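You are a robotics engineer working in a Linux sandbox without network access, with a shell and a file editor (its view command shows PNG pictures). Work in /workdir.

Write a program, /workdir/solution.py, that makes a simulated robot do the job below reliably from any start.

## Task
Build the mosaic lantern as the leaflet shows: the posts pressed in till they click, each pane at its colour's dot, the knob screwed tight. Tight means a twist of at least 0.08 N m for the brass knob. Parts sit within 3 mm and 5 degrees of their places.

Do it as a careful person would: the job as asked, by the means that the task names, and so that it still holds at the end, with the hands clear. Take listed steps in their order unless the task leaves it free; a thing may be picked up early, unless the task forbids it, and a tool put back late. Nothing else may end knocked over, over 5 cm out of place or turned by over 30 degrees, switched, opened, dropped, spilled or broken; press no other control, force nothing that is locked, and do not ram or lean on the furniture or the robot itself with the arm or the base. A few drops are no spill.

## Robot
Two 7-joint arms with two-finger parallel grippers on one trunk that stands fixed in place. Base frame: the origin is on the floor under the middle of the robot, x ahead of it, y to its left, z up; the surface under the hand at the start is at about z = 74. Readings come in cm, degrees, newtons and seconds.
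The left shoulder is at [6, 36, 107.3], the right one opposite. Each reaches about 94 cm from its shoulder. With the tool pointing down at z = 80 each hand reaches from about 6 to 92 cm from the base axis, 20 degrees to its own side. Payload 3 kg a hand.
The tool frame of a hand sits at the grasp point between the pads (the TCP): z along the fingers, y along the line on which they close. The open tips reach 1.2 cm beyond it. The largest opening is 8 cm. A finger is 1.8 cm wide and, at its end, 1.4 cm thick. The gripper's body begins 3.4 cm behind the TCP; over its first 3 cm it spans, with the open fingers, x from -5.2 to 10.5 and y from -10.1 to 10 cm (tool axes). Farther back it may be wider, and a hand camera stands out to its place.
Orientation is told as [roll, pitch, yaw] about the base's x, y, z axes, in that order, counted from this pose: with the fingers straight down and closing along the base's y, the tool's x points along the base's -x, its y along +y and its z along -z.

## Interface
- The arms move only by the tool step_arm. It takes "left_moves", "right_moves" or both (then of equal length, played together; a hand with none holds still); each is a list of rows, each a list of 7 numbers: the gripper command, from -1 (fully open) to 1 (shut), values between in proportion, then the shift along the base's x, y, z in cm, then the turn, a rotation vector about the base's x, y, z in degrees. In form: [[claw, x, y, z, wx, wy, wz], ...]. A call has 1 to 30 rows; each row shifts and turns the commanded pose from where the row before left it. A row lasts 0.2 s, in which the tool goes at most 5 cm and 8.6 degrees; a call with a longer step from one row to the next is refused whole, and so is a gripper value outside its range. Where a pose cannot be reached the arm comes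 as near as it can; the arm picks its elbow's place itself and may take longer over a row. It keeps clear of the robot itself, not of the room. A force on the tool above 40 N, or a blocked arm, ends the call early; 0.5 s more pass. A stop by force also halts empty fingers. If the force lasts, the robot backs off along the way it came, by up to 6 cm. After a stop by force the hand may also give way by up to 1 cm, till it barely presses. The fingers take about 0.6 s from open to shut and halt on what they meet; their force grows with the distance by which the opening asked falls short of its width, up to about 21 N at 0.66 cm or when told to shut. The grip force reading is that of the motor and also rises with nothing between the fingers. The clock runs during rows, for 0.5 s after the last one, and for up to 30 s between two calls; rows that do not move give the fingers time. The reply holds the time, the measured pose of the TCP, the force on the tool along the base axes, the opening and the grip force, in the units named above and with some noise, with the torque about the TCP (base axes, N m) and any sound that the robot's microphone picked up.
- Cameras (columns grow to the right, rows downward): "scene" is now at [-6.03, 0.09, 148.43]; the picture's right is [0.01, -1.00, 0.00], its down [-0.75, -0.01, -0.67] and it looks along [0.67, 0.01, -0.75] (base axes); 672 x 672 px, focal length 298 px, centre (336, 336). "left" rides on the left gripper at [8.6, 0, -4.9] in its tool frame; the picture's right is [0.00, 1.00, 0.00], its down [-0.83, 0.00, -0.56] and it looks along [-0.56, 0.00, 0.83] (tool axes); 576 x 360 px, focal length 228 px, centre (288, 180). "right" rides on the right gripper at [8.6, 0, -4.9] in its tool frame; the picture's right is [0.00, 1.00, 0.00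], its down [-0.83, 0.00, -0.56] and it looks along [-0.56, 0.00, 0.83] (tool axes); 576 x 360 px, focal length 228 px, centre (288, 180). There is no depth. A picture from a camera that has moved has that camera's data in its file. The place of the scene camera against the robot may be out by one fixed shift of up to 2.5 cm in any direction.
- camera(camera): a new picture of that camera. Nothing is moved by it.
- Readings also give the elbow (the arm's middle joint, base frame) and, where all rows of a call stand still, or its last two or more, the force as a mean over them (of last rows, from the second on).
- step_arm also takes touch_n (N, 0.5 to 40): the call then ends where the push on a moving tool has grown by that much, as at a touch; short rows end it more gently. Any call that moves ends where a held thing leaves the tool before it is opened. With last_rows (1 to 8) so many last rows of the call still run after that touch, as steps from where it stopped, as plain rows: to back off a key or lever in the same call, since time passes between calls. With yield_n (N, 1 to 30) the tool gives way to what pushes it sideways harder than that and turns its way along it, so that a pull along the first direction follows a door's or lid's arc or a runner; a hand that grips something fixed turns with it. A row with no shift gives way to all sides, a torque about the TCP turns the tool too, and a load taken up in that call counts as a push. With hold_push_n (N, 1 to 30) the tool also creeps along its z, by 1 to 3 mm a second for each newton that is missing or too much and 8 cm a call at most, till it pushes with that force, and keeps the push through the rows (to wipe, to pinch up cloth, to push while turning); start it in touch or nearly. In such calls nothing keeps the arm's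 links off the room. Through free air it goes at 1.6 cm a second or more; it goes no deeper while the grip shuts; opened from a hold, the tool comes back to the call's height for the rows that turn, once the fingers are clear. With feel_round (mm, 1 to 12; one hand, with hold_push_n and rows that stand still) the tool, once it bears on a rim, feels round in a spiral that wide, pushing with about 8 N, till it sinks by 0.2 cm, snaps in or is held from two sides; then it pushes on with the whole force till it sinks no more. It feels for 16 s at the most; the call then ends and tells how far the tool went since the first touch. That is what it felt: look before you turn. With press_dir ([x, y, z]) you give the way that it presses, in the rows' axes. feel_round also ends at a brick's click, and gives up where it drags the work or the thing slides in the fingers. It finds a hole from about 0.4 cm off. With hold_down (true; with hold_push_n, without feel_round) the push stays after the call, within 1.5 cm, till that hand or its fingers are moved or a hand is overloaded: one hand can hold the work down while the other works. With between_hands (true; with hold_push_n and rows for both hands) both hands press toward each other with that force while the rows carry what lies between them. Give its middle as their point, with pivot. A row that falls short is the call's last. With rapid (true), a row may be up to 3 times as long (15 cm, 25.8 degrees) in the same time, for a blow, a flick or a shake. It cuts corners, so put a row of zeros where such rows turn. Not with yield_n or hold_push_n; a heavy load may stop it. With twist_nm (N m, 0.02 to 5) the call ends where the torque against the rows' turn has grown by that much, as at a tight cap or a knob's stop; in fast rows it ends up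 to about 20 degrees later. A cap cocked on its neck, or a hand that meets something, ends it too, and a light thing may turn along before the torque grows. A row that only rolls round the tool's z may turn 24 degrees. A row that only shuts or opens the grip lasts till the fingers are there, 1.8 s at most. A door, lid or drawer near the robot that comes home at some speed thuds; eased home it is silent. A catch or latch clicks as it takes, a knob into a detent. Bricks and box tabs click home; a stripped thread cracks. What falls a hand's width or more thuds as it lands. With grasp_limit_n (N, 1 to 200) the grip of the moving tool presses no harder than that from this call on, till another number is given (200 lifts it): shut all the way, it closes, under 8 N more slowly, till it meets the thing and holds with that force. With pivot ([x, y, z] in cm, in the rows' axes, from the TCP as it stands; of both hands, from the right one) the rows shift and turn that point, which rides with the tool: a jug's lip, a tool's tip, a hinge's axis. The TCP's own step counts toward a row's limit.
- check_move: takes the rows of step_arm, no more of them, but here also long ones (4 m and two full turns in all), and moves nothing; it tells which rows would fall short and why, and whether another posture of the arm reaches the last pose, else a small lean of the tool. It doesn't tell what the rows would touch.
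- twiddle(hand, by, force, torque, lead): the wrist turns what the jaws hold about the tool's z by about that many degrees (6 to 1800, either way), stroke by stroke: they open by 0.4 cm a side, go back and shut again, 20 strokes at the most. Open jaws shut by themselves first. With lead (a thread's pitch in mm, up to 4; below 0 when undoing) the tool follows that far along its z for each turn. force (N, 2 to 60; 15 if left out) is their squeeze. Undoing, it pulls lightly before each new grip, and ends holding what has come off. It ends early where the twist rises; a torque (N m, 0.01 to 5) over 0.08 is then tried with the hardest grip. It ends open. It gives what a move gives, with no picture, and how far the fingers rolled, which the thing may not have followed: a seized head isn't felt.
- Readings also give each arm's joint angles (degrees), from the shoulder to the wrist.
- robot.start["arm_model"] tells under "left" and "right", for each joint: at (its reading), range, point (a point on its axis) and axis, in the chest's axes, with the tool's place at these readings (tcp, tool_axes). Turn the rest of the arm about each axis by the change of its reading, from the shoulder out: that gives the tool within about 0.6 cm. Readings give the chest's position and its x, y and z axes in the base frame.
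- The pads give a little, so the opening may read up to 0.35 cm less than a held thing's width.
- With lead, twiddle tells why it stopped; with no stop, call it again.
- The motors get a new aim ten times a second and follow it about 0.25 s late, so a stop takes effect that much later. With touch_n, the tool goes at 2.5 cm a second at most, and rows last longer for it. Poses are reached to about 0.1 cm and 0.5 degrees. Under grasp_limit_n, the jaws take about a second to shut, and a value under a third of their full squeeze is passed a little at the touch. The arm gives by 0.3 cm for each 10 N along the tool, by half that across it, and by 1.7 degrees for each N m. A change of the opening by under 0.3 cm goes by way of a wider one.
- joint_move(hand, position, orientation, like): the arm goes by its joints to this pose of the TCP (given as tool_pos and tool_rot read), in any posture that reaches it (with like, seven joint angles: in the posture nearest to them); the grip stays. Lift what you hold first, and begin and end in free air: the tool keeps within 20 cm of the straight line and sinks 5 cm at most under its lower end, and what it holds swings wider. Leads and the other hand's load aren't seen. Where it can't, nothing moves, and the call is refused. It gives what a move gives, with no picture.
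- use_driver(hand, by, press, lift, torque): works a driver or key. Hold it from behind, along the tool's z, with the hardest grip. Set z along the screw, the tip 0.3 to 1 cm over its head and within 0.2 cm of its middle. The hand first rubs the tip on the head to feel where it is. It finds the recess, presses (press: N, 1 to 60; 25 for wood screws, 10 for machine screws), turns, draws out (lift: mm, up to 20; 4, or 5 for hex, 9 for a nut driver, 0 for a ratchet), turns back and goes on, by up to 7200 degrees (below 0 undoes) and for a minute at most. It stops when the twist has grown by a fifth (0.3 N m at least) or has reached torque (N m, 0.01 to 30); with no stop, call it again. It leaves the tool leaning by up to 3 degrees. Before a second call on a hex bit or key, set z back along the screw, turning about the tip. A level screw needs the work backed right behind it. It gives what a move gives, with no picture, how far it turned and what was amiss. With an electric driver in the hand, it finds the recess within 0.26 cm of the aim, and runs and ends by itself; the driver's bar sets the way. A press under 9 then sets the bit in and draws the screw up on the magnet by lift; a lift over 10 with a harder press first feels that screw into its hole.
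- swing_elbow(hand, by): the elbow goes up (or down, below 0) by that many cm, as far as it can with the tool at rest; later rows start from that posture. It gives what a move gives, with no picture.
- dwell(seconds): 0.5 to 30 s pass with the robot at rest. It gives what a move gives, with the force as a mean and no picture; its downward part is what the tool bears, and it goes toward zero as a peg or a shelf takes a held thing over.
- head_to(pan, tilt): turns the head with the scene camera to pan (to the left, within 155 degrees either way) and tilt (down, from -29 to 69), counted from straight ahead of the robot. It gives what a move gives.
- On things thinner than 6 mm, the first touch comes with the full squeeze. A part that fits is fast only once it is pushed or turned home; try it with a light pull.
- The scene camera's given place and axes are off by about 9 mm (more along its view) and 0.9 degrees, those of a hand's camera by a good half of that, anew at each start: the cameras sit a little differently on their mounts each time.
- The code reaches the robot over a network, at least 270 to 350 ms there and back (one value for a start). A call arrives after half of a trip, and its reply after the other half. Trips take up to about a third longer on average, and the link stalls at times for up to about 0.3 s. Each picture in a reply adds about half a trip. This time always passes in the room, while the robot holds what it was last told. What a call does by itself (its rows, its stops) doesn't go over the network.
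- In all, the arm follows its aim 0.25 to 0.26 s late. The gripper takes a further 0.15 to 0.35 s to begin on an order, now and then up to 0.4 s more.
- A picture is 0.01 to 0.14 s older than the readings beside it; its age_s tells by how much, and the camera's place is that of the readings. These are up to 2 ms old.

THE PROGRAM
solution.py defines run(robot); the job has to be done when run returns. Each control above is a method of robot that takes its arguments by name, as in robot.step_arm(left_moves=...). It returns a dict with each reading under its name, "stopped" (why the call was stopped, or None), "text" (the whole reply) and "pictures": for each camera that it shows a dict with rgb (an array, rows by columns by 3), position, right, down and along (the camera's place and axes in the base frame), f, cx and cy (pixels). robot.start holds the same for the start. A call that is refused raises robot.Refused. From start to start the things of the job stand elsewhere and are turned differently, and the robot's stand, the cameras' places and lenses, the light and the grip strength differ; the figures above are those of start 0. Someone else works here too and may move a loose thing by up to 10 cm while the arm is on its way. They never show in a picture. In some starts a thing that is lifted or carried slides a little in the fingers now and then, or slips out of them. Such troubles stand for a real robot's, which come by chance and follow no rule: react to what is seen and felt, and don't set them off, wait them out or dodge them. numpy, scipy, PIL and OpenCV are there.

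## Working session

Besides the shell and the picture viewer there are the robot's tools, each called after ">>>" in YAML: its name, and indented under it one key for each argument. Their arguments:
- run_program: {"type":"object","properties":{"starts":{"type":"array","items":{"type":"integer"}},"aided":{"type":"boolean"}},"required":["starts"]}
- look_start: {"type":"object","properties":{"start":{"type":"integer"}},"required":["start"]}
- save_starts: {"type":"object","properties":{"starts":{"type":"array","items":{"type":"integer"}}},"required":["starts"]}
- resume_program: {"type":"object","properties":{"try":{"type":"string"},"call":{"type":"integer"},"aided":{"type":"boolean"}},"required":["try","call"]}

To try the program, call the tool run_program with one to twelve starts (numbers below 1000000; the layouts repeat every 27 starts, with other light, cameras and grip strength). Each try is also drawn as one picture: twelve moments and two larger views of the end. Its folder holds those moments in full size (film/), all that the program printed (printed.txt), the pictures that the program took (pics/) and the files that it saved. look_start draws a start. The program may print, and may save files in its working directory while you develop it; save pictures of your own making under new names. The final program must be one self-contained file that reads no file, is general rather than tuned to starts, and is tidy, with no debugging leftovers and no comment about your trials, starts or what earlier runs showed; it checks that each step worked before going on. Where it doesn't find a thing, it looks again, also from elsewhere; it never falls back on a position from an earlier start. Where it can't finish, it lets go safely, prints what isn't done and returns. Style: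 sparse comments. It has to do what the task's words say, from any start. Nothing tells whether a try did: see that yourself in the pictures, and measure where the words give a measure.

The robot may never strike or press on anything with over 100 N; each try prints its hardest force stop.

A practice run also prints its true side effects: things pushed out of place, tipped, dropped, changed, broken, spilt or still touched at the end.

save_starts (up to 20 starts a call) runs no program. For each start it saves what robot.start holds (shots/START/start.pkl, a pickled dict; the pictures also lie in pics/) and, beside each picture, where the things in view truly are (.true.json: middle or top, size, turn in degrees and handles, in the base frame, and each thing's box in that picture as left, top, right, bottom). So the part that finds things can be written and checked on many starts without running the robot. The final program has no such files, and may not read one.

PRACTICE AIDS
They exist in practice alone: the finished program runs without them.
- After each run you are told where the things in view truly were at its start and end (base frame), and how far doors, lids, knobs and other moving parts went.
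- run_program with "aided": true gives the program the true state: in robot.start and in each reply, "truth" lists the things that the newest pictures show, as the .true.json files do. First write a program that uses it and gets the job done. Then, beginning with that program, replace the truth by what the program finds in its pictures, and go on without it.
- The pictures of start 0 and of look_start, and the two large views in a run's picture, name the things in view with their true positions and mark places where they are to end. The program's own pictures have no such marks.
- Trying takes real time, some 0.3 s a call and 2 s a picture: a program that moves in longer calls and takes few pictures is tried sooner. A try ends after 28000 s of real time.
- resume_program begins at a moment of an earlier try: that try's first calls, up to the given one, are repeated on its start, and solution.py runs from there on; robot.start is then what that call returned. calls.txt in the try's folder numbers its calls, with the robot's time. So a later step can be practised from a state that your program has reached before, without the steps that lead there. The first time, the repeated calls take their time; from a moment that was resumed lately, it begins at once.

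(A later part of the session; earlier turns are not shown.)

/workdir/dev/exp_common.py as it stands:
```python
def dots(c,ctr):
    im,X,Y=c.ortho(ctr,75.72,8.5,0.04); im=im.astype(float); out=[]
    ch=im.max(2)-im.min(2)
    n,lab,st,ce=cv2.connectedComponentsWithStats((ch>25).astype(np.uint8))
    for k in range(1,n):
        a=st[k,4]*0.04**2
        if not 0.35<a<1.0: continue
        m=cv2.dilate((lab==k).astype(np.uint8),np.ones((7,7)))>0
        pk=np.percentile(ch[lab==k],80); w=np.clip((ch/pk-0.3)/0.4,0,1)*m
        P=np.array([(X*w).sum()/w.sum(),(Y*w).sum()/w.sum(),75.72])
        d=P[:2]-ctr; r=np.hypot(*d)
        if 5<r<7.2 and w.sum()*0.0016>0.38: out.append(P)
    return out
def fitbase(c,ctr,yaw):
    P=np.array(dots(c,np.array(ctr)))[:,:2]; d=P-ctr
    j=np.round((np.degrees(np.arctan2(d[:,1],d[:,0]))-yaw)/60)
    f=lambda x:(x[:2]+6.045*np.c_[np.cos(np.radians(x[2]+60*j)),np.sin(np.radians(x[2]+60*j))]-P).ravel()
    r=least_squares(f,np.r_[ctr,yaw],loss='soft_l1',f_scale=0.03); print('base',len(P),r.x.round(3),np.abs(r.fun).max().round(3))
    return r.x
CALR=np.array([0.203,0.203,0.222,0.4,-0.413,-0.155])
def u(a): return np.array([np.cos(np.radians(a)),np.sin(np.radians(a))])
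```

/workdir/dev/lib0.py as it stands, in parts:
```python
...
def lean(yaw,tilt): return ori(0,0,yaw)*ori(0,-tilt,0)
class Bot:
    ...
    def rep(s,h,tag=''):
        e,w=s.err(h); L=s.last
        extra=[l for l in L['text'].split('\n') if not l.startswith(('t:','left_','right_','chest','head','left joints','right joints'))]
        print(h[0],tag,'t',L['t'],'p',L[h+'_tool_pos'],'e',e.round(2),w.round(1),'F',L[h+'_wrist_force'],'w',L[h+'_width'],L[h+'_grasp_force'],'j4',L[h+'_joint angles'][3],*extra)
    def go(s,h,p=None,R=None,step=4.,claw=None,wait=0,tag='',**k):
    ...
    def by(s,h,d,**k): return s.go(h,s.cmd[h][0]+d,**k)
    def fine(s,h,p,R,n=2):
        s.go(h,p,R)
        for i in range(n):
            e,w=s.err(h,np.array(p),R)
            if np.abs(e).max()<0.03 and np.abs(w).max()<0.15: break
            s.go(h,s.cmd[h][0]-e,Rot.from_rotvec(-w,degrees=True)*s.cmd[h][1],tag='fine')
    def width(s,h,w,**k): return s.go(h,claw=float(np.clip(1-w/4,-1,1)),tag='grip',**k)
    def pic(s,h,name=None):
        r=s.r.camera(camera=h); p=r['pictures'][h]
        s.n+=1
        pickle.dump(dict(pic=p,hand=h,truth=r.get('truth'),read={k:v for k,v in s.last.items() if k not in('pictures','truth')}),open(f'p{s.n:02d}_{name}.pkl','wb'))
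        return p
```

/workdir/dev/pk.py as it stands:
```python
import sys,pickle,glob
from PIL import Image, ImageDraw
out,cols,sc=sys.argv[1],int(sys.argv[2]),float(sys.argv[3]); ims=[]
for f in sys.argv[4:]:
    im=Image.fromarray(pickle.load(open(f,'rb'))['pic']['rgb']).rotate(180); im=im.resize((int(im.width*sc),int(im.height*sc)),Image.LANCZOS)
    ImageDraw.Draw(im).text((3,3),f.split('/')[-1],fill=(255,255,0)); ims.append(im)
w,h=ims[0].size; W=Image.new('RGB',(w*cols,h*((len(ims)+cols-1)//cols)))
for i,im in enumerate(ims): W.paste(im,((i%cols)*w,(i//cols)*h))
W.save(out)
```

View /workdir/pics/a.png

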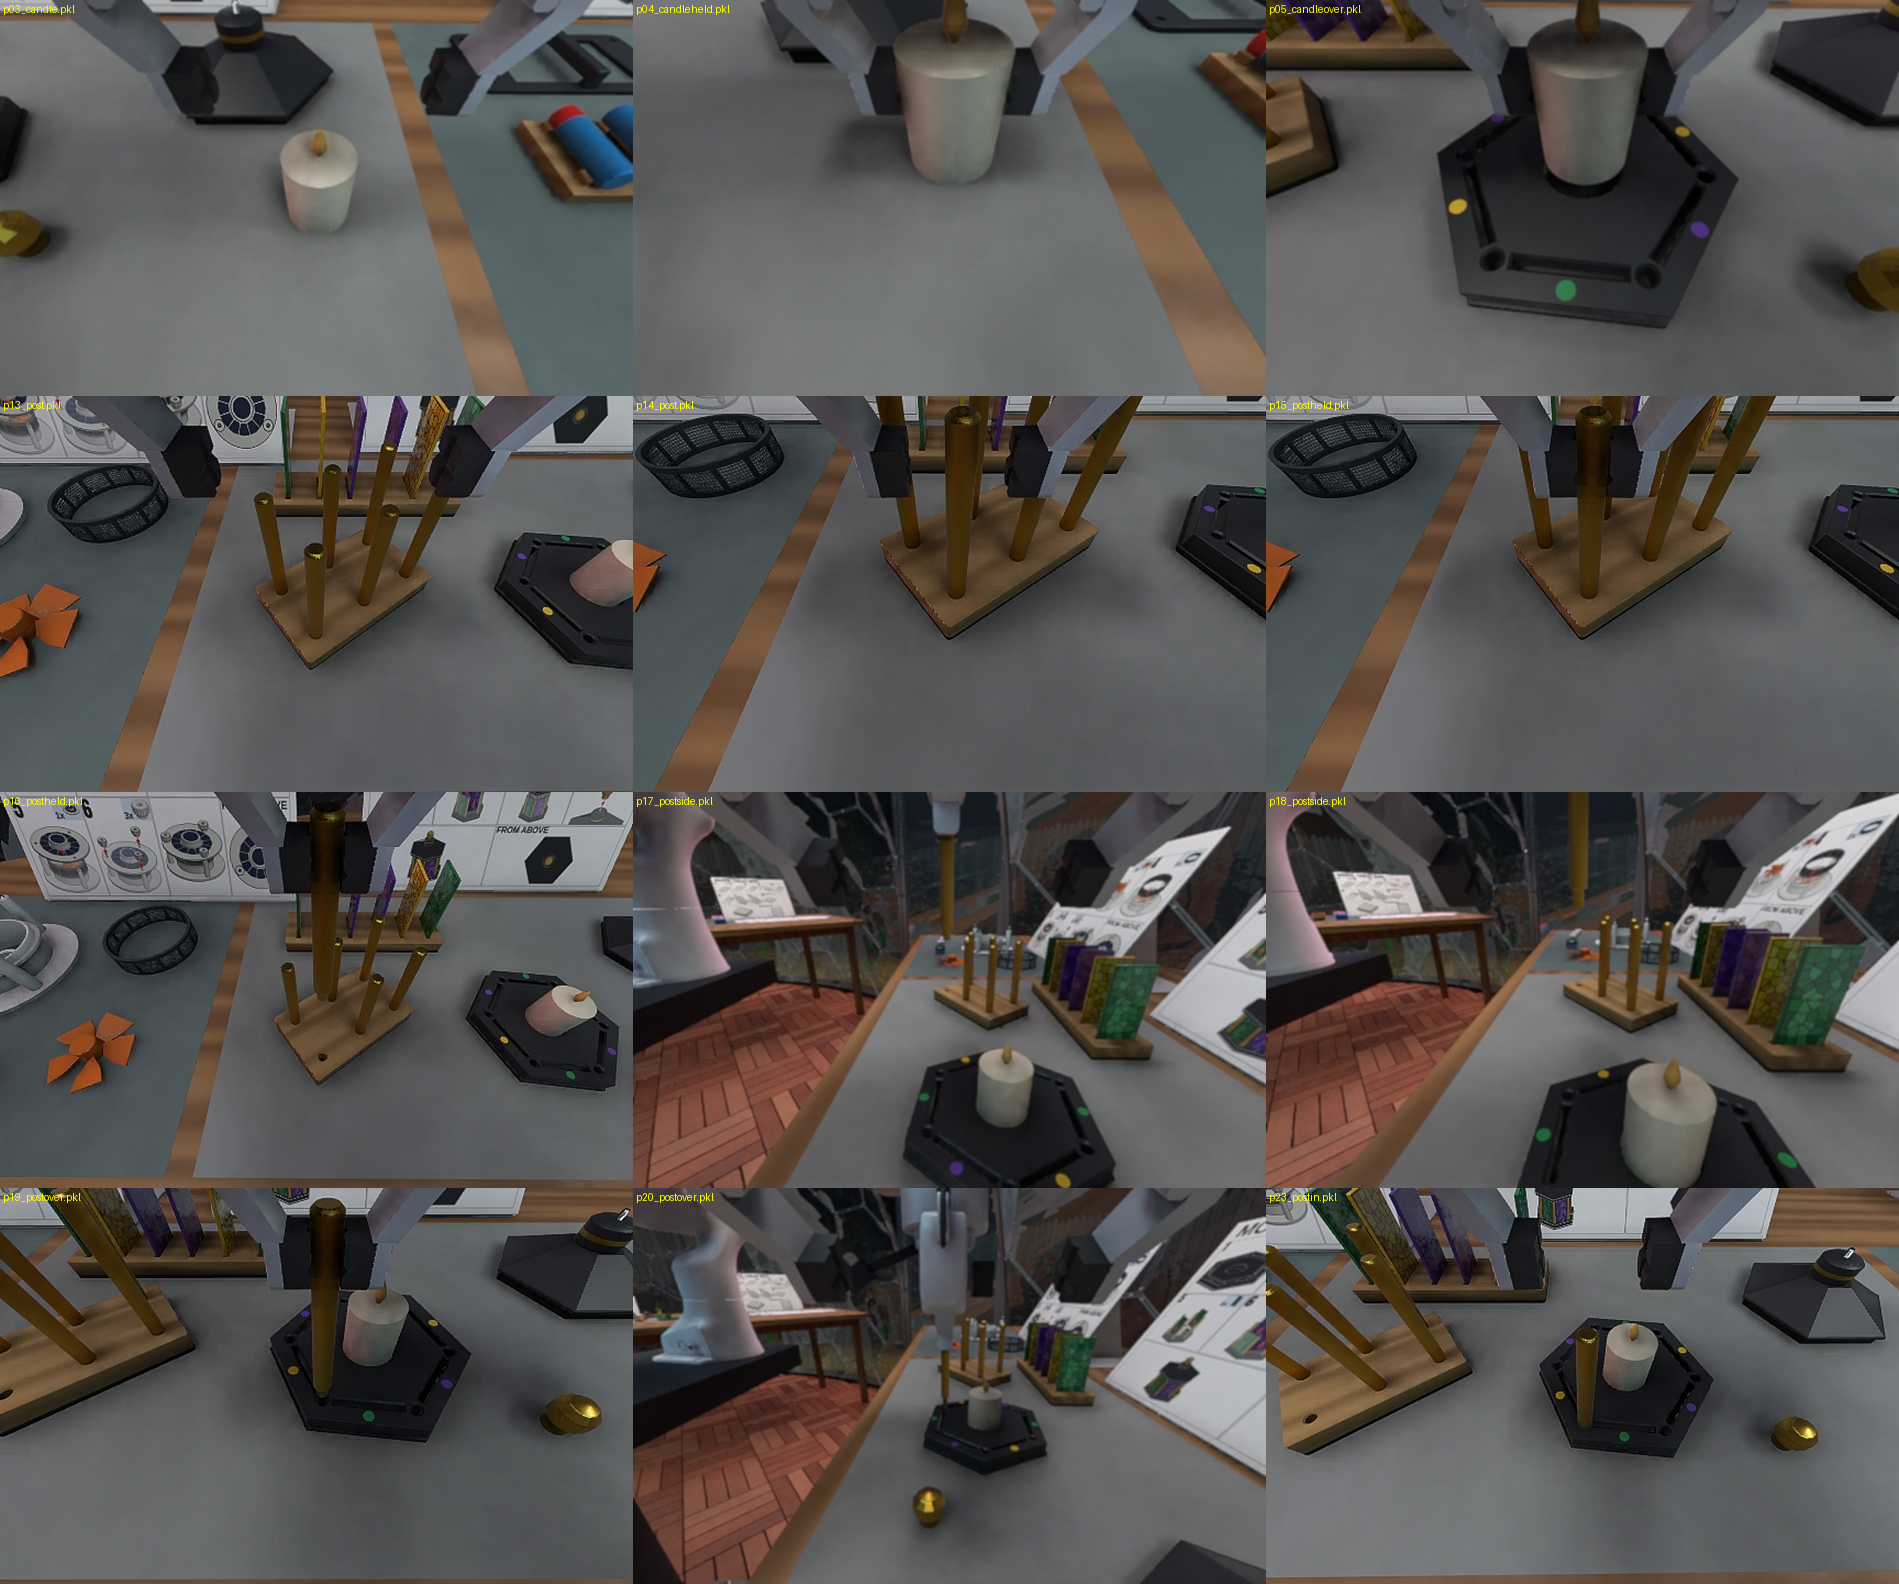

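```bash
cd /workdir; tail -2 runs/006_start0/calls.txt; cat dev/lib0.py dev/vis0.py dev/exp_common.py > solution.py; cat >> solution.py <<'E'
import io,contextlib
def run(robot):
    b=Bot(robot); b.claw={'left':1-3.5/4,'right':-1}
    B=np.array([68.087,-2.677,-6.42])
    Q=lambda: contextlib.redirect_stdout(io.StringIO())
    posts=[((66.7,17.9),20,210),((69.6,13.8),0,90),((67.8,24.8),0,30),((70.7,20.8),10,270),((73.7,16.7),15,330)]
    for p,tilt,a in posts:
        R=lean(0,tilt)
        with Q():
            b.go('left',[*b.cmd['left'][0][:2],92])
            b.go('left',[*p,92],R); b.width('left',3.0)
            b.fine('left',[*p,83.9],R); b.width('left',0)
            b.by('left',[0,0,13],step=2); b.pic('left','postheld')
            H=B[:2]+6*u(B[2]+a)
            b.go('left',[*H,97]); b.fine('left',[*H,85.6],R)
            b.pic('left','postover')
            if tilt==20: b.pic('right','postover')
        b.go('left',b.cmd['left'][0]-[0,0,2.4],step=0.3,touch_n=12,tag='post')
        with Q(): b.width('left',3.0); b.by('left',[0,0,7])
    panes=[((82.9,21.3),15,120,30),((82.9,10.5),15,300,30),((82.9,24.9),10,0,-90),((82.9,6.9),15,180,-90),((82.9,17.7),12,60,-30),((82.9,14.1),12,240,-30)]
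    for i,(p,tilt,a,yaw) in enumerate(panes):
        R=lean(0,tilt)
        with Q():
            b.go('left',[*b.cmd['left'][0][:2],94])
            b.go('left',[*p,91],R); b.width('left',2.0); b.pic('left','pane')
            b.fine('left',[*p,83.6],R)
        b.width('left',0); b.pic('left','panegrip')
        with Q():
            b.by('left',[0,0,2],step=0.5); b.by('left',[-3,0,12],step=2); b.pic('left','paneheld')
            H=B[:2]+5.2*u(B[2]+a); R=lean(B[2]+yaw,tilt)
            b.go('left',[*H,97.5],R); b.fine('left',[*H,96],R); b.pic('left','paneover'); b.pic('right','paneover')
        b.go('left',b.cmd['left'][0]-[0,0,10],step=1,touch_n=4,tag='pane')
        b.fine('left',[*H,85.8],R);b.pic('left','paneover')
        b.go('left',b.cmd['left'][0]-[0,0,2.8],step=0.3,touch_n=4,tag='pane')
        with Q(): b.width('left',2.0); b.by('left',[0,0,7]); b.pic('left','panein')
    b.go('left',[*b.cmd['left'][0][:2],100]);b.go('left',[60,25,98],lean(-70,30))
    b.pic('left','built')
E
```

```text
88 141.7 s camera
89 142.3 s camera
```

>>> resume_program:
  try: "runs/006_start0"
  call: 89
  aided: true

```text
start 0: the program ran to its end; ended at 496 s after 251 calls; force stops 1, the hardest at 40 N; side effects: none; picture: runs/007_start0/film.png
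truly, at the start (base frame, cm): lantern base middle [74.0, -8.1, 74.9], turned -100.0 degrees; pillar candle middle [64.9, -31.8, 77.3], turned 14.0 degrees; lantern roof middle [79.4, -25.4, 77.2], turned -90.0 degrees; yellow mosaic pane middle [82.9, 21.3, 79.4], turned 0.0 degrees; green mosaic pane middle [82.9, 24.9, 79.4], turned 0.0 degrees; purple mosaic pane middle [82.9, 17.7, 79.4], turned 0.0 degrees; yellow mosaic pane middle [82.9, 10.5, 79.4], turned 0.0 degrees; green mosaic pane middle [82.9, 6.9, 79.4], turned 0.0 degrees; purple mosaic pane middle [82.9, 14.1, 79.4], turned 0.0 degrees; brass knob middle [62.4, -15.0, 75.3], turned 48.0 degrees; brass post middle [63.8, 21.9, 79.8], turned -54.0 degrees; brass post middle [66.7, 17.9, 79.8], turned -54.0 degrees; brass post middle [69.6, 13.8, 79.8], turned -54.0 degrees; brass post middle [67.8, 24.8, 79.8], turned -54.0 degrees; brass post middle [70.7, 20.8, 79.8], turned -54.0 degrees; brass post middle [73.7, 16.7, 79.8], turned -54.0 degrees
truly, at the end (base frame, cm): lantern base middle [68.1, -2.7, 74.9], turned -97.0 degrees; pillar candle middle [68.1, -2.7, 77.9], turned 13.0 degrees; lantern roof middle [79.4, -25.4, 77.2], turned -90.0 degrees; yellow mosaic pane middle [66.1, 2.1, 79.6], turned 23.0 degrees; green mosaic pane middle [73.3, -3.3, 79.6], turned -97.0 degrees; purple mosaic pane middle [71.2, 1.5, 79.6], turned -37.0 degrees; yellow mosaic pane middle [70.2, -7.5, 79.6], turned 23.0 degrees; green mosaic pane middle [62.9, -2.0, 79.6], turned -96.0 degrees; purple mosaic pane middle [65.0, -6.9, 79.6], turned -37.0 degrees; brass knob middle [62.4, -15.0, 75.3], turned 48.0 degrees; brass post middle [63.3, 0.9, 79.9], turned -56.0 degrees; brass post middle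 [62.6, -5.0, 79.9], turned -55.0 degrees; brass post middle [68.8, 3.3, 79.9], turned -55.0 degrees; brass post middle [73.6, -0.3, 79.9], turned -55.0 degrees; brass post middle [72.5, -7.7, 76.3], turned -72.0 degrees; brass post middle [72.9, -6.3, 79.9], turned -55.0 degrees
ies on the row's line, as far along as the tool got
l grip t 428.5 p [82.94, 17.66, 83.5] e [0.05 0.11 0.02] [ 0.   0.1 -0. ] F [-0.6, 0.6, -0.5] w 0.37 21.4 j4 71.7 stops so far: 1, the hardest at 40 N
l pane t 444.8 p [71.17, 1.4, 86.09] e [-0.03  0.15  0.05] [ 0.  -0.1 -0.2] F [0.8, -0.3, -0.3] w 0.37 20.8 j4 91.2 stops so far: 1, the hardest at 40 N
l  t 445.9 p [71.17, 1.52, 85.8] e [-0.    0.01  0.  ] [-0.2  0.2  0.1] F [-0.3, 0.4, 0.3] w 0.37 20.8 j4 91.1 stops so far: 1, the hardest at 40 N
l fine t 447.0 p [71.2, 1.57, 85.81] e [0.02 0.08 0.01] [ 0.1 -0.2  0.2] F [-0.3, 0.3, -0.1] w 0.37 21.1 j4 91.3 stops so far: 1, the hardest at 40 N
l fine t 448.1 p [71.12, 1.47, 85.76] e [-0.03  0.04 -0.03] [-0.1 -0.1 -0.2] F [-0.2, -0.1, 0.4] w 0.37 21.4 j4 91.1 stops so far: 1, the hardest at 40 N
l pane t 451.6 p [71.19, 1.44, 83.69] e [0.04 0.01 0.7 ] [-0.1 -0.1 -0.2] F [0.8, 0.9, -0.1] w 0.37 21.4 j4 90.5 stops so far: 1, the hardest at 40 N stopped in row 10 (left hand): the force on the tool changed by as much as was asked; the commanded pose now lies on the row's line, as far along as the tool got
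l grip t 464.8 p [82.86, 14.11, 83.64] e [-0.02 -0.12  0.13] [-0.   0.1  0.2] F [-0.2, 0.9, 0.5] w 0.36 21.0 j4 68.3 stops so far: 1, the hardest at 40 N
l pane t 481.6 p [64.81, -7.01, 86.05] e [-0.28 -0.01 -0.02] [ 0.2  0.1 -0. ] F [-0.2, -0.3, -0.9] w 0.36 21.6 j4 93.6 stops so far: 1, the hardest at 40 N
l  t 482.7 p [64.83, -6.85, 85.82] e [-0.17  0.01  0.02] [-0.2  0.1 -0. ] F [0.4, -0.4, -0.2] w 0.36 20.6 j4 94.1 stops so far: 1, the hardest at 40 N
l fine t 483.8 p [65.04, -6.79, 85.75] e [-0.13  0.08 -0.03] [-0.3  0.2 -0. ] F [-0.2, 0.2, -0.3] w 0.36 20.6 j4 93.7 stops so far: 1, the hardest at 40 N
l fine t 484.9 p [64.95, -6.89, 85.79] e [-0.18  0.05 -0.04] [ 0.1  0.3 -0.2] F [-0.3, 0.6, -0.6] w 0.36 20.6 j4 93.5 stops so far: 1, the hardest at 40 N
l pane t 487.5 p [65.0, -6.91, 84.82] e [-0.13  0.03  1.79] [ 0.1  0.3 -0.1] F [0.3, 0.1, -0.1] w 0.36 21.2 j4 93.1 stops so far: 1, the hardest at 40 N stopped in row 5 (left hand): the force on the tool changed by as much as was asked; the commanded pose now lies on the row's line, as far along as the tool got
l  t 492.2 p [64.88, -6.88, 100.37] e [-0.12  0.03  0.37] [0. 0. 0.] F [0.0, 0.1, -1.2] w 1.95 0.1 j4 90.7 stops so far: 1, the hardest at 40 N
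l  t 494.9 p [59.98, 25.16, 97.79] e [-0.02  0.16 -0.21] [-0.2 -0.1  0.2] F [-0.3, -0.4, 0.1] w 1.95 0.1 j4 132.6 stops so far: 1, the hardest at 40 N
```

```bash
cd /workdir; grep -v fine runs/007_start0/printed.txt | sed 's/stops so far[^N]*N//; s/the force on the tool changed.*/TOUCH/' | cut -c1-190; R=runs/007_start0; ls $R/*.pkl | xargs -n1 basename | tr '\n' ' '; python3 dev/pk.py pics/a.png 3 1.1 $R/p01* $R/p02* $R/p08* $R/p09* $R/p11* $R/p12* $R/p13* $R/p14* $R/p15* $R/p16* $R/p17* $R/p*built*
```

```text
l post t 164.9 p [62.58, -5.08, 83.93] e [0.08 0.16 0.94] [ 0.4 -0.2  0.4] F [0.9, 0.9, -0.5] w 1.01 21.2 j4 103.6 heard: snap stopped in row 9 (left hand): TOUCH
l post t 189.3 p [68.7, 3.26, 83.94] e [-0.13 -0.02  0.75] [-0.2 -0.2  0.1] F [-2.2, 1.2, -0.2] w 1.03 20.5 j4 88.3 heard: snap stopped in row 9 (left hand): TOUCH
l post t 214.1 p [73.65, -0.27, 83.86] e [ 0.23 -0.12  0.59] [0.  0.3 0.1] F [-0.5, -0.4, 1.1] w 1.05 21.6 j4 64.6 heard: snap stopped in row 9 (left hand): TOUCH
l post t 238.3 p [67.12, -8.87, 84.97] e [-0.1  -0.02  1.76] [-0.  -0.1 -0.5] F [-0.6, -0.4, 1.2] w 1.01 21.3 j4 79.8 stopped in row 7 (left hand): TOUCH
l post t 265.2 p [72.97, -6.3, 83.85] e [-0.05 -0.09  0.57] [0.2 0.3 0.2] F [1.1, 0.9, 0.3] w 1.04 20.8 j4 72.4 heard: snap  stopped in row 9 (left hand): TOUCH
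l grip t 278.7 p [82.8, 21.27, 83.61] e [-0.22  0.12 -0.16] [ 0.3  0.1 -0. ] F [0.0, 2.6, -0.2] w 0.36 21.0 j4 78.8 
l pane t 295.4 p [65.83, 2.25, 85.82] e [-0.14  0.09 -0.16] [-0.2 -0.1 -0.3] F [-0.4, 0.2, 1.0] w 0.36 21.3 j4 102.2 
l  t 296.6 p [65.87, 2.24, 85.71] e [-0.14  0.15 -0.09] [-0.  -0.2 -0.1] F [0.5, -0.3, -0.9] w 0.36 20.8 j4 102.0 
l pane t 301.2 p [66.06, 2.01, 84.84] e [-0.13  0.01  1.69] [-0.1 -0.   0.1] F [0.6, 0.2, -0.2] w 0.36 21.3 j4 101.0  stopped in row 5 (left hand): TOUCH
l grip t 314.4 p [82.92, 10.48, 83.58] e [0.18 0.06 0.2 ] [ 0.1  0.2 -0.1] F [-0.9, 0.5, 0.2] w 0.36 20.9 j4 65.7 
l pane t 330.9 p [70.18, -7.37, 85.82] e [-0.02  0.1   0.08] [ 0.  -0.1  0.1] F [0.2, 0.1, 0.0] w 0.36 21.3 j4 72.9 
l  t 332.0 p [70.07, -7.37, 85.93] e [-0.1   0.07  0.13] [-0.1 -0.  -0.3] F [-0.3, -0.1, -1.9] w 0.36 21.4 j4 73.9 
l pane t 336.9 p [70.16, -7.51, 84.83] e [ 0.03 -0.01  1.91] [-0.3  0.1  0.1] F [-0.6, -0.5, 0.2] w 0.36 21.0 j4 72.9  stopped in row 6 (left hand): TOUCH
l grip t 350.9 p [82.76, 24.89, 83.64] e [-0.02  0.09 -0.03] [ 0.1 -0.1 -0.4] F [-0.5, 0.2, -0.3] w 0.38 21.0 j4 75.4 
l pane t 369.0 p [73.35, -3.17, 85.94] e [ 0.03  0.02 -0.05] [-0.4 -0.2 -0.1] F [-0.4, -0.7, -0.2] w 0.38 21.0 j4 66.1 
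l  t 370.2 p [73.24, -3.27, 85.78] e [-0.01 -0.01 -0.02] [-0.1 -0.1 -0.4] F [-0.3, -0.4, -0.1] w 0.38 20.7 j4 66.1 
l pane t 375.1 p [73.29, -3.13, 84.83] e [0.02 0.12 1.86] [-0.3 -0.2 -0.1] F [0.0, 0.0, -0.7] w 0.38 21.4 j4 66.1  stopped in row 6 (left hand): TOUCH
l grip t 389.5 p [82.93, 6.89, 83.7] e [ 0.02 -0.13 -0.25] [ 0.1  0.  -0.3] F [-0.2, -0.5, 0.1] w 0.37 20.9 j4 59.7 
l pane t 407.7 p [62.77, -2.11, 85.94] e [-0.12 -0.09 -0.08] [ 0.2  0.2 -0.2] F [1.0, -1.2, -0.6] w 0.37 21.0 j4 101.1 
l  t 408.8 p [62.81, -2.24, 85.81] e [-0.11 -0.14  0.01] [ 0.2 -0.  -0.4] F [0.1, 0.2, 0.1] w 0.37 21.0 j4 100.8 
l pane t 414.1 p [62.97, -2.03, 83.92] e [-0.06 -0.09  0.91] [ 0.1  0.1 -0.2] F [-0.2, 0.2, -0.2] w 0.37 21.0 j4 100.5  stopped in row 8 (left hand): TOUCH
l grip t 428.5 p [82.94, 17.66, 83.5] e [0.05 0.11 0.02] [ 0.   0.1 -0. ] F [-0.6, 0.6, -0.5] w 0.37 21.4 j4 71.7 
l pane t 444.8 p [71.17, 1.4, 86.09] e [-0.03  0.15  0.05] [ 0.  -0.1 -0.2] F [0.8, -0.3, -0.3] w 0.37 20.8 j4 91.2 
l  t 445.9 p [71.17, 1.52, 85.8] e [-0.    0.01  0.  ] [-0.2  0.2  0.1] F [-0.3, 0.4, 0.3] w 0.37 20.8 j4 91.1 
l pane t 451.6 p [71.19, 1.44, 83.69] e [0.04 0.01 0.7 ] [-0.1 -0.1 -0.2] F [0.8, 0.9, -0.1] w 0.37 21.4 j4 90.5  stopped in row 10 (left hand): TOUCH
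l grip t 464.8 p [82.86, 14.11, 83.64] e [-0.02 -0.12  0.13] [-0.   0.1  0.2] F [-0.2, 0.9, 0.5] w 0.36 21.0 j4 68.3 
l pane t 481.6 p [64.81, -7.01, 86.05] e [-0.28 -0.01 -0.02] [ 0.2  0.1 -0. ] F [-0.2, -0.3, -0.9] w 0.36 21.6 j4 93.6 
l  t 482.7 p [64.83, -6.85, 85.82] e [-0.17  0.01  0.02] [-0.2  0.1 -0. ] F [0.4, -0.4, -0.2] w 0.36 20.6 j4 94.1 
l pane t 487.5 p [65.0, -6.91, 84.82] e [-0.13  0.03  1.79] [ 0.1  0.3 -0.1] F [0.3, 0.1, -0.1] w 0.36 21.2 j4 93.1  stopped in row 5 (left hand): TOUCH
l  t 492.2 p [64.88, -6.88, 100.37] e [-0.12  0.03  0.37] [0. 0. 0.] F [0.0, 0.1, -1.2] w 1.95 0.1 j4 90.7 
l  t 494.9 p [59.98, 25.16, 97.79] e [-0.02  0.16 -0.21] [-0.2 -0.1  0.2] F [-0.3, -0.4, 0.1] w 1.95 0.1 j4 132.6 
p01_postheld.pkl p02_postover.pkl p03_postover.pkl p04_postheld.pkl p05_postover.pkl p06_postheld.pkl p07_postover.pkl p08_postheld.pkl p09_postover.pkl p10_postheld.pkl p11_postover.pkl p12_pane.pkl p13_panegrip.pkl p14_paneheld.pkl p15_paneover.pkl p16_paneover.pkl p17_paneover.pkl p18_panein.pkl p19_pane.pkl p20_panegrip.pkl p21_paneheld.pkl p22_paneover.pkl p23_paneover.pkl p24_paneover.pkl p25_panein.pkl p26_pane.pkl p27_panegrip.pkl p28_paneheld.pkl p29_paneover.pkl p30_paneover.pkl p31_paneover.pkl p32_panein.pkl p33_pane.pkl p34_panegrip.pkl p35_paneheld.pkl p36_paneover.pkl p37_paneover.pkl p38_paneover.pkl p39_panein.pkl p40_pane.pkl p41_panegrip.pkl p42_paneheld.pkl p43_paneover.pkl p44_paneover.pkl p45_paneover.pkl p46_panein.pkl p47_pane.pkl p48_panegrip.pkl p49_paneheld.pkl p50_paneover.pkl p51_paneover.pkl p52_paneover.pkl p53_panein.pkl p54_built.pkl 
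```

View /workdir/pics/a.png

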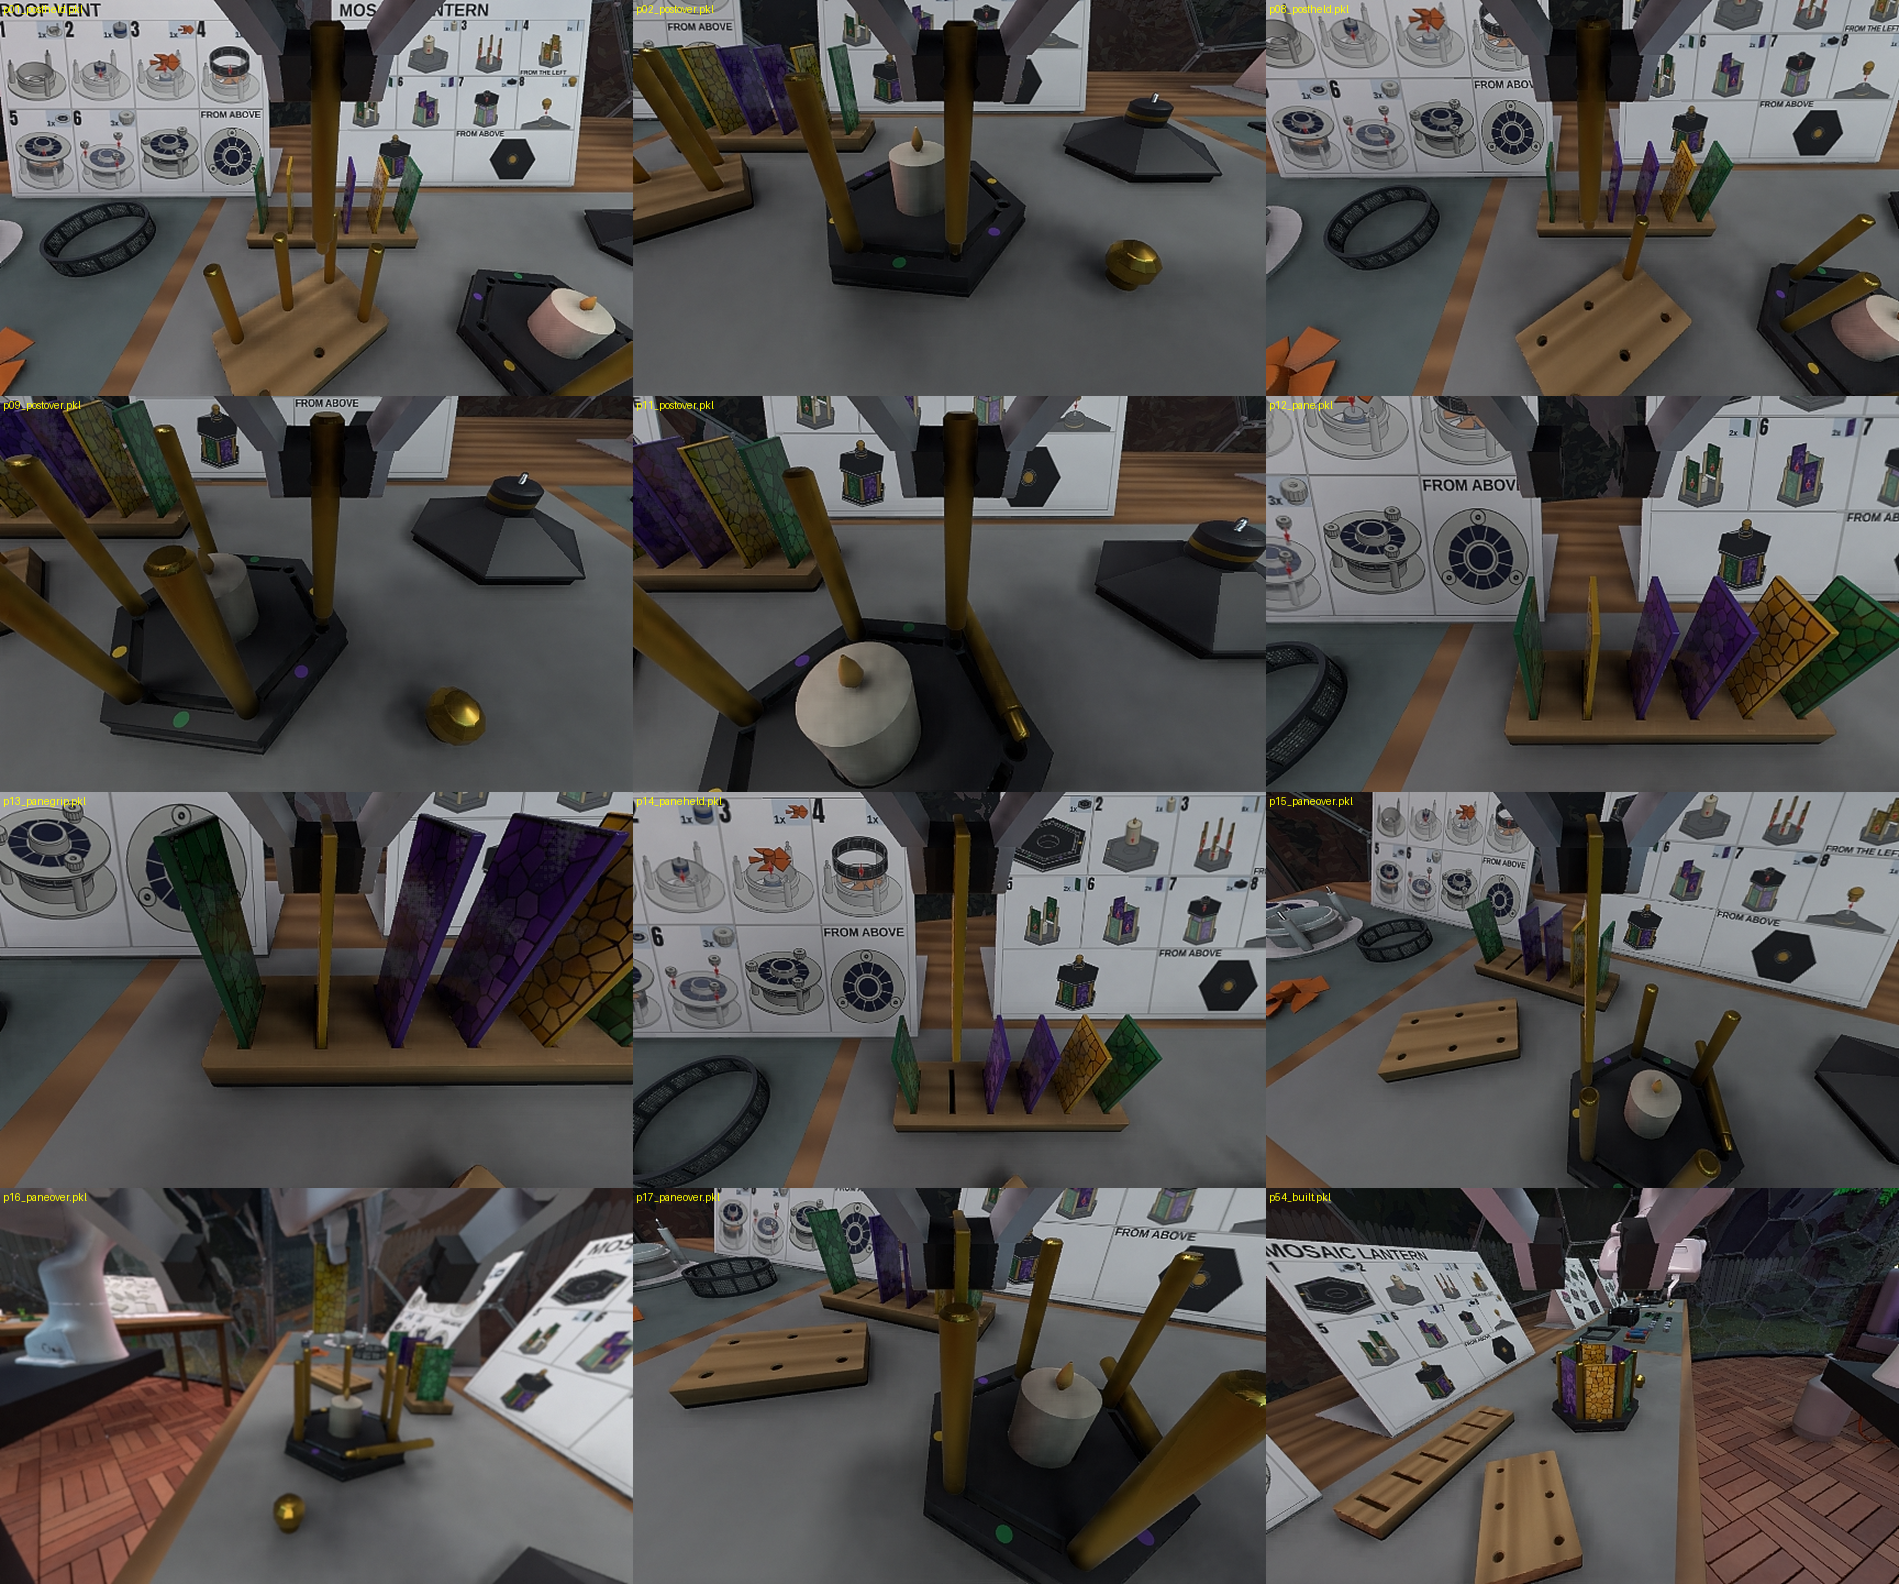

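```bash
cd /workdir; tail -1 runs/007_start0/calls.txt; grep -n "" runs/007_start0/calls.txt | sed -n '128,146p' | tr '\n' ';'; sed -i "s/if not l.startswith(('t:',/if not l.startswith(('stops so','t:',/" dev/lib0.py; cat dev/lib0.py dev/vis0.py dev/exp_common.py > solution.py; cat >> solution.py <<'E'
import io,contextlib
def run(robot):
    b=Bot(robot); b.claw={'left':1-2/4,'right':-1}
    B=np.array([68.087,-2.677,-6.42])
    Q=lambda: contextlib.redirect_stdout(io.StringIO())
    with Q():
        b.go('left',[68,22,92],lean(-90,30),claw=-1)
        b.go('right',[64,-25,98],lean(0,0))
        b.go('right',[62.4,-17,98],lean(0,0)); b.pic('right','lant')
        b.go('right',[79.4,-25.4,90]); b.pic('right','roof')
        b.go('right',[79.4,-25.4,84]); b.pic('right','roof')
        b.fine('right',[79.4,-25.4,78.9],lean(0,0)); b.width('right',0); b.pic('right','roofheld')
        b.by('right',[0,0,14],step=1.5)
        b.go('right',[*B[:2],93],lean(B[2],0),step=2); b.fine('right',[*B[:2],90.5],lean(B[2],0)); b.pic('right','roofover'); b.pic('left','roofover')
    for i in range(16):
        r=b.by('right',[0,0,-0.2],wait=3)
        if r['stopped'] or r['right_wrist_force'][2]>8: break
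    b.pic('left','roofon')
    with Q():
        b.width('right',7); b.by('right',[0,0,5]); b.width('right',8); b.pic('right','roofon')
        b.go('right',[62.4,-15,98],lean(0,0)); b.go('right',[62.4,-15,90],lean(90,0)); b.pic('right','knob')
        b.go('right',[62.4,-15,81]); b.pic('right','knob'); b.width('right',4.5)
        b.fine('right',[62.4,-15,75.7],lean(90,0))
    b.width('right',0); b.pic('right','knobheld')
    with Q():
        b.by('right',[0,0,21],step=2); b.pic('right','knobheld')
        b.go('right',[*B[:2],96],lean(0,0),step=2);  b.pic('left','knobover'); b.fine('right',[*B[:2],93],lean(0,0));  b.pic('left','knobover'); b.pic('right','knobover')
    b.go('right',b.cmd['right'][0]-[0,0,4],step=0.2,touch_n=2)
    b.pic('left','knobtouch')
E
```

```text
340 495.4 s camera
128:128 197.8 s step_arm;129:129 198.9 s step_arm;130:130 200.0 s step_arm;131:131 201.5 s step_arm;132:132 203.8 s step_arm;133:133 204.2 s camera;134:134 206.7 s step_arm;135:135 208.2 s step_arm;136:136 209.2 s step_arm;137:137 210.3 s step_arm;138:138 210.7 s camera;139:139 214.1 s step_arm;140:140 215.6 s step_arm;141:141 216.9 s step_arm;142:142 218.0 s step_arm;143:143 220.1 s step_arm;144:144 221.3 s step_arm;145:145 222.8 s step_arm;146:146 223.8 s step_arm;
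```

>>> resume_program:
  try: "runs/007_start0"
  call: 340
  aided: true

```text
start 0: the program ran to its end; ended at 580 s after 57 calls; force stops 1, the hardest at 40 N; side effects: wl knob is still touched; picture: runs/008_start0/film.png
truly, at the start (base frame, cm): lantern base middle [74.0, -8.1, 74.9], turned -100.0 degrees; pillar candle middle [64.9, -31.8, 77.3], turned 14.0 degrees; lantern roof middle [79.4, -25.4, 77.2], turned -90.0 degrees; yellow mosaic pane middle [82.9, 21.3, 79.4], turned 0.0 degrees; green mosaic pane middle [82.9, 24.9, 79.4], turned 0.0 degrees; purple mosaic pane middle [82.9, 17.7, 79.4], turned 0.0 degrees; yellow mosaic pane middle [82.9, 10.5, 79.4], turned 0.0 degrees; green mosaic pane middle [82.9, 6.9, 79.4], turned 0.0 degrees; purple mosaic pane middle [82.9, 14.1, 79.4], turned 0.0 degrees; brass knob middle [62.4, -15.0, 75.3], turned 48.0 degrees; brass post middle [63.8, 21.9, 79.8], turned -54.0 degrees; brass post middle [66.7, 17.9, 79.8], turned -54.0 degrees; brass post middle [69.6, 13.8, 79.8], turned -54.0 degrees; brass post middle [67.8, 24.8, 79.8], turned -54.0 degrees; brass post middle [70.7, 20.8, 79.8], turned -54.0 degrees; brass post middle [73.7, 16.7, 79.8], turned -54.0 degrees
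truly, at the end (base frame, cm): lantern base middle [68.1, -2.7, 74.9], turned -97.0 degrees; pillar candle middle [68.1, -2.7, 77.9], turned 13.0 degrees; lantern roof middle [68.1, -2.7, 87.4], turned -96.0 degrees; yellow mosaic pane middle [66.1, 2.1, 79.6], turned 23.0 degrees; purple mosaic pane middle [71.2, 1.5, 79.6], turned -37.0 degrees; green mosaic pane middle [62.9, -2.0, 79.6], turned -96.0 degrees; purple mosaic pane middle [65.0, -6.9, 79.6], turned -37.0 degrees; brass knob middle [68.1, -2.7, 91.8], turned -42.0 degrees; brass post middle [63.3, 0.9, 79.9], turned -56.0 degrees; brass post middle [62.6, -5.0, 79.9], turned -55.0 degrees; brass post middle [68.8, 3.3, 79.9], turned -55.0 degrees; brass post middle [73.6, -0.3, 79.9], turned -55.0 degrees; brass post middle [72.5, -7.7, 76.3], turned -72.0 degrees; post holder middle [68.7, 19.3, 74.9], turned -54.0 degrees; pane holder middle [82.9, 15.9, 74.9], turned -90.0 degrees; fan rotor middle [64.9, 46.7, 75.0], turned -90.0 degrees
r  t 527.6 p [68.18, -2.61, 90.26] e [ 0.05 -0.22  0.07] [ 0.   0.1 -0. ] F [-1.6, -0.3, -2.3] w 3.78 20.7 j4 88.5
r  t 529.3 p [68.17, -2.64, 90.05] e [ 0.04 -0.25  0.06] [ 0.   0.1 -0. ] F [-0.2, 0.4, -0.7] w 3.78 20.7 j4 88.5
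r  t 531.0 p [68.17, -2.64, 89.91] e [ 0.04 -0.25  0.12] [ 0.   0.1 -0. ] F [-0.5, 0.1, -0.7] w 3.78 20.4 j4 88.6
r  t 532.8 p [68.07, -2.63, 89.68] e [-0.06 -0.24  0.09] [ 0.   0.1 -0. ] F [-0.1, 0.7, -1.7] w 3.78 21.3 j4 88.9
r  t 534.5 p [68.08, -2.71, 89.46] e [-0.05 -0.32  0.07] [ 0.   0.1 -0. ] F [-0.6, 0.0, -2.0] w 3.78 20.8 j4 89.0
r  t 536.2 p [68.1, -2.61, 89.26] e [-0.03 -0.22  0.07] [ 0.   0.1 -0. ] F [0.5, 0.4, -2.0] w 3.78 21.2 j4 88.9
r  t 537.9 p [68.11, -2.59, 89.1] e [-0.02 -0.2   0.11] [ 0.   0.1 -0. ] F [0.1, 0.2, -1.6] w 3.78 21.3 j4 88.9
r  t 539.5 p [68.12, -2.59, 89.03] e [-0.01 -0.2   0.24] [-0.2  0.1 -0. ] F [1.2, -0.1, 2.4] w 3.78 21.0 j4 88.6
r  t 541.2 p [68.14, -2.58, 89.02] e [ 0.01 -0.19  0.43] [-0.2  0.  -0. ] F [-1.0, -1.0, 6.2] w 3.78 21.3 j4 88.6
r  t 542.9 p [68.16, -2.57, 89.02] e [ 0.03 -0.18  0.63] [-0.1  0.  -0. ] F [-2.5, -1.1, 8.8] w 3.78 21.2 j4 88.6
r grip t 564.0 p [62.4, -15.01, 75.61] e [-0.09 -0.2   0.06] [0. 0. 0.] F [0.5, 0.0, -0.9] w 2.38 20.9 j4 113.4
r  t 579.1 p [68.1, -2.7, 92.04] e [ 0.1  -0.14  3.09] [ 0.  -0.3  0.1] F [-0.3, 0.1, -0.8] w 2.38 20.9 j4 88.3 stopped in row 7 (right hand): the force on the tool changed by as much as was asked; the commanded pose now lies on the row's line, as far along as the tool got
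```

```bash
cd /workdir; tail -1 runs/008_start0/calls.txt; cat dev/lib0.py dev/vis0.py dev/exp_common.py > solution.py; cat >> solution.py <<'E'
def run(robot):
    b=Bot(robot); b.claw={'left':-1,'right':1}
    print(robot.start.keys())
    for i in range(5):
        b.last=robot.twiddle(hand='right',by=360,force=15,torque=0.12,lead=1.0)
        b.rep('right'); print(b.last['right_torque'],b.last['right_tool_rot'],[k for k in b.last if not k.startswith(('left','right'))])
        r=robot.camera(camera='left'); print([(t['name'],t['centre'],t['yaw']) for t in r['truth'] if t['name'] in('brass knob','lantern roof','lantern base')])
    b.pic('left','tight')
E
sed -i 's/s.cmd={h:s.pose(h) for h in(.left.,.right.)}/if "left_tool_pos" not in s.last: s.last=robot.dwell(seconds=0.5)\n        s.cmd={h:s.pose(h) for h in("left","right")}/' solution.py;  R=runs/008_start0; ls $R/*.pkl | xargs -n1 basename | tr '\n' ' '; python3 dev/pk.py pics/a.png 3 1.1 $R/p01* $R/p04* $R/p05* $R/p06* $R/p07* $R/p08* $R/p10* $R/p11* $R/p12* $R/p14* $R/p15* $R/p16*
```

```text
397 579.5 s camera
p01_lant.pkl p02_roof.pkl p03_roof.pkl p04_roofheld.pkl p05_roofover.pkl p06_roofover.pkl p07_roofon.pkl p08_roofon.pkl p09_knob.pkl p10_knob.pkl p11_knobheld.pkl p12_knobheld.pkl p13_knobover.pkl p14_knobover.pkl p15_knobover.pkl p16_knobtouch.pkl 
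```

>>> resume_program:
  try: "runs/008_start0"
  call: 396
  aided: true

```text
start 0: the program ran to its end; ended at 729 s after 11 calls; force stops 0; side effects: none; picture: runs/009_start0/film.png
truly, at the start (base frame, cm): lantern base middle [74.0, -8.1, 74.9], turned -100.0 degrees; pillar candle middle [64.9, -31.8, 77.3], turned 14.0 degrees; lantern roof middle [79.4, -25.4, 77.2], turned -90.0 degrees; yellow mosaic pane middle [82.9, 21.3, 79.4], turned 0.0 degrees; green mosaic pane middle [82.9, 24.9, 79.4], turned 0.0 degrees; purple mosaic pane middle [82.9, 17.7, 79.4], turned 0.0 degrees; yellow mosaic pane middle [82.9, 10.5, 79.4], turned 0.0 degrees; green mosaic pane middle [82.9, 6.9, 79.4], turned 0.0 degrees; purple mosaic pane middle [82.9, 14.1, 79.4], turned 0.0 degrees; brass knob middle [62.4, -15.0, 75.3], turned 48.0 degrees; brass post middle [63.8, 21.9, 79.8], turned -54.0 degrees; brass post middle [66.7, 17.9, 79.8], turned -54.0 degrees; brass post middle [69.6, 13.8, 79.8], turned -54.0 degrees; brass post middle [67.8, 24.8, 79.8], turned -54.0 degrees; brass post middle [70.7, 20.8, 79.8], turned -54.0 degrees; brass post middle [73.7, 16.7, 79.8], turned -54.0 degrees
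truly, at the end (base frame, cm): lantern base middle [68.1, -2.7, 74.9], turned -97.0 degrees; pillar candle middle [68.1, -2.7, 77.9], turned 13.0 degrees; lantern roof middle [68.1, -2.7, 87.4], turned -99.0 degrees; yellow mosaic pane middle [66.1, 2.1, 79.6], turned 23.0 degrees; purple mosaic pane middle [71.2, 1.5, 79.6], turned -37.0 degrees; green mosaic pane middle [62.9, -2.0, 79.6], turned -96.0 degrees; purple mosaic pane middle [65.0, -6.9, 79.6], turned -37.0 degrees; brass knob middle [68.1, -2.7, 91.3], turned -44.0 degrees; brass post middle [63.3, 0.9, 79.9], turned -56.0 degrees; brass post middle [62.6, -5.0, 79.9], turned -55.0 degrees; brass post middle [68.8, 3.3, 79.9], turned -55.0 degrees; brass post middle [73.6, -0.3, 79.9], turned -55.0 degrees; brass post middle [72.5, -7.7, 76.3], turned -72.0 degrees; post holder middle [68.7, 19.3, 74.9], turned -54.0 degrees; pane holder middle [82.9, 15.9, 74.9], turned -90.0 degrees; fan rotor middle [64.9, 46.7, 75.0], turned -90.0 degrees
oint angles', 'right_elbow', "right joints allow a turn about the tool's z of", 'chest position', 'chest axes', 'head pan, tilt', 'stops so far', 'stopped in row 7 (right hand)', 'truth', 'pictures', 'arm_model'])
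r  t 607.9 p [68.02, -2.68, 91.95] e [-0.07  0.02 -0.09] [ 0.1  0.3 -0.3] F [-0.2, -0.5, -0.8] w 3.78 0.0 j4 88.1 fingers rolled: 360.0 strokes: 3
[0.01, 0.03, 0.01] [-0.2, 0.2, 0.0] ['stopped', 'text', 't', 'chest position', 'chest axes', 'head pan, tilt', 'stops so far', 'fingers rolled', 'strokes', 'truth', 'pictures']
[('lantern base', [68.1, -2.7, 74.9], -97.0), ('lantern roof', [68.1, -2.7, 87.4], -99.0), ('brass knob', [68.1, -2.7, 91.7], -43.0)]
r  t 637.5 p [68.1, -2.7, 91.93] e [ 0.01  0.   -0.11] [ 0.2  0.3 -0.3] F [0.0, 0.5, 0.0] w 3.78 0.2 j4 88.1 fingers rolled: 360.0 strokes: 3
[-0.01, 0.0, -0.01] [-0.1, 0.2, 0.0] ['stopped', 'text', 't', 'chest position', 'chest axes', 'head pan, tilt', 'stops so far', 'fingers rolled', 'strokes', 'truth', 'pictures']
[('lantern base', [68.1, -2.7, 74.9], -97.0), ('lantern roof', [68.1, -2.7, 87.4], -99.0), ('brass knob', [68.1, -2.7, 91.6], -43.0)]
r  t 668.0 p [68.09, -2.67, 91.75] e [ 0.    0.03 -0.29] [ 0.5  0.6 -0.5] F [-0.6, 0.8, -0.4] w 3.78 0.0 j4 88.0 fingers rolled: 360.0 strokes: 3
[0.01, -0.01, 0.0] [0.2, 0.5, -0.2] ['stopped', 'text', 't', 'chest position', 'chest axes', 'head pan, tilt', 'stops so far', 'fingers rolled', 'strokes', 'truth', 'pictures']
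[('lantern base', [68.1, -2.7, 74.9], -97.0), ('lantern roof', [68.1, -2.7, 87.4], -99.0), ('brass knob', [68.1, -2.7, 91.5], -44.0)]
r  t 698.2 p [68.09, -2.68, 91.72] e [ 0.    0.02 -0.32] [ 0.8  0.4 -0.9] F [-0.5, -0.7, -0.1] w 3.78 0.0 j4 88.4 fingers rolled: 360.0 strokes: 3
[0.05, -0.03, 0.01] [0.5, 0.3, -0.6] ['stopped', 'text', 't', 'chest position', 'chest axes', 'head pan, tilt', 'stops so far', 'fingers rolled', 'strokes', 'truth', 'pictures']
[('lantern base', [68.1, -2.7, 74.9], -97.0), ('lantern roof', [68.1, -2.7, 87.4], -99.0), ('brass knob', [68.1, -2.7, 91.4], -45.0)]
r  t 728.2 p [68.15, -2.74, 91.61] e [ 0.06 -0.04 -0.43] [ 1.1  0.6 -0.7] F [-0.1, -0.2, -0.1] w 3.78 0.1 j4 88.3 fingers rolled: 360.0 strokes: 3
[0.0, -0.04, 0.01] [0.8, 0.5, -0.4] ['stopped', 'text', 't', 'chest position', 'chest axes', 'head pan, tilt', 'stops so far', 'fingers rolled', 'strokes', 'truth', 'pictures']
[('lantern base', [68.1, -2.7, 74.9], -97.0), ('lantern roof', [68.1, -2.7, 87.4], -99.0), ('brass knob', [68.1, -2.7, 91.3], -44.0)]
```

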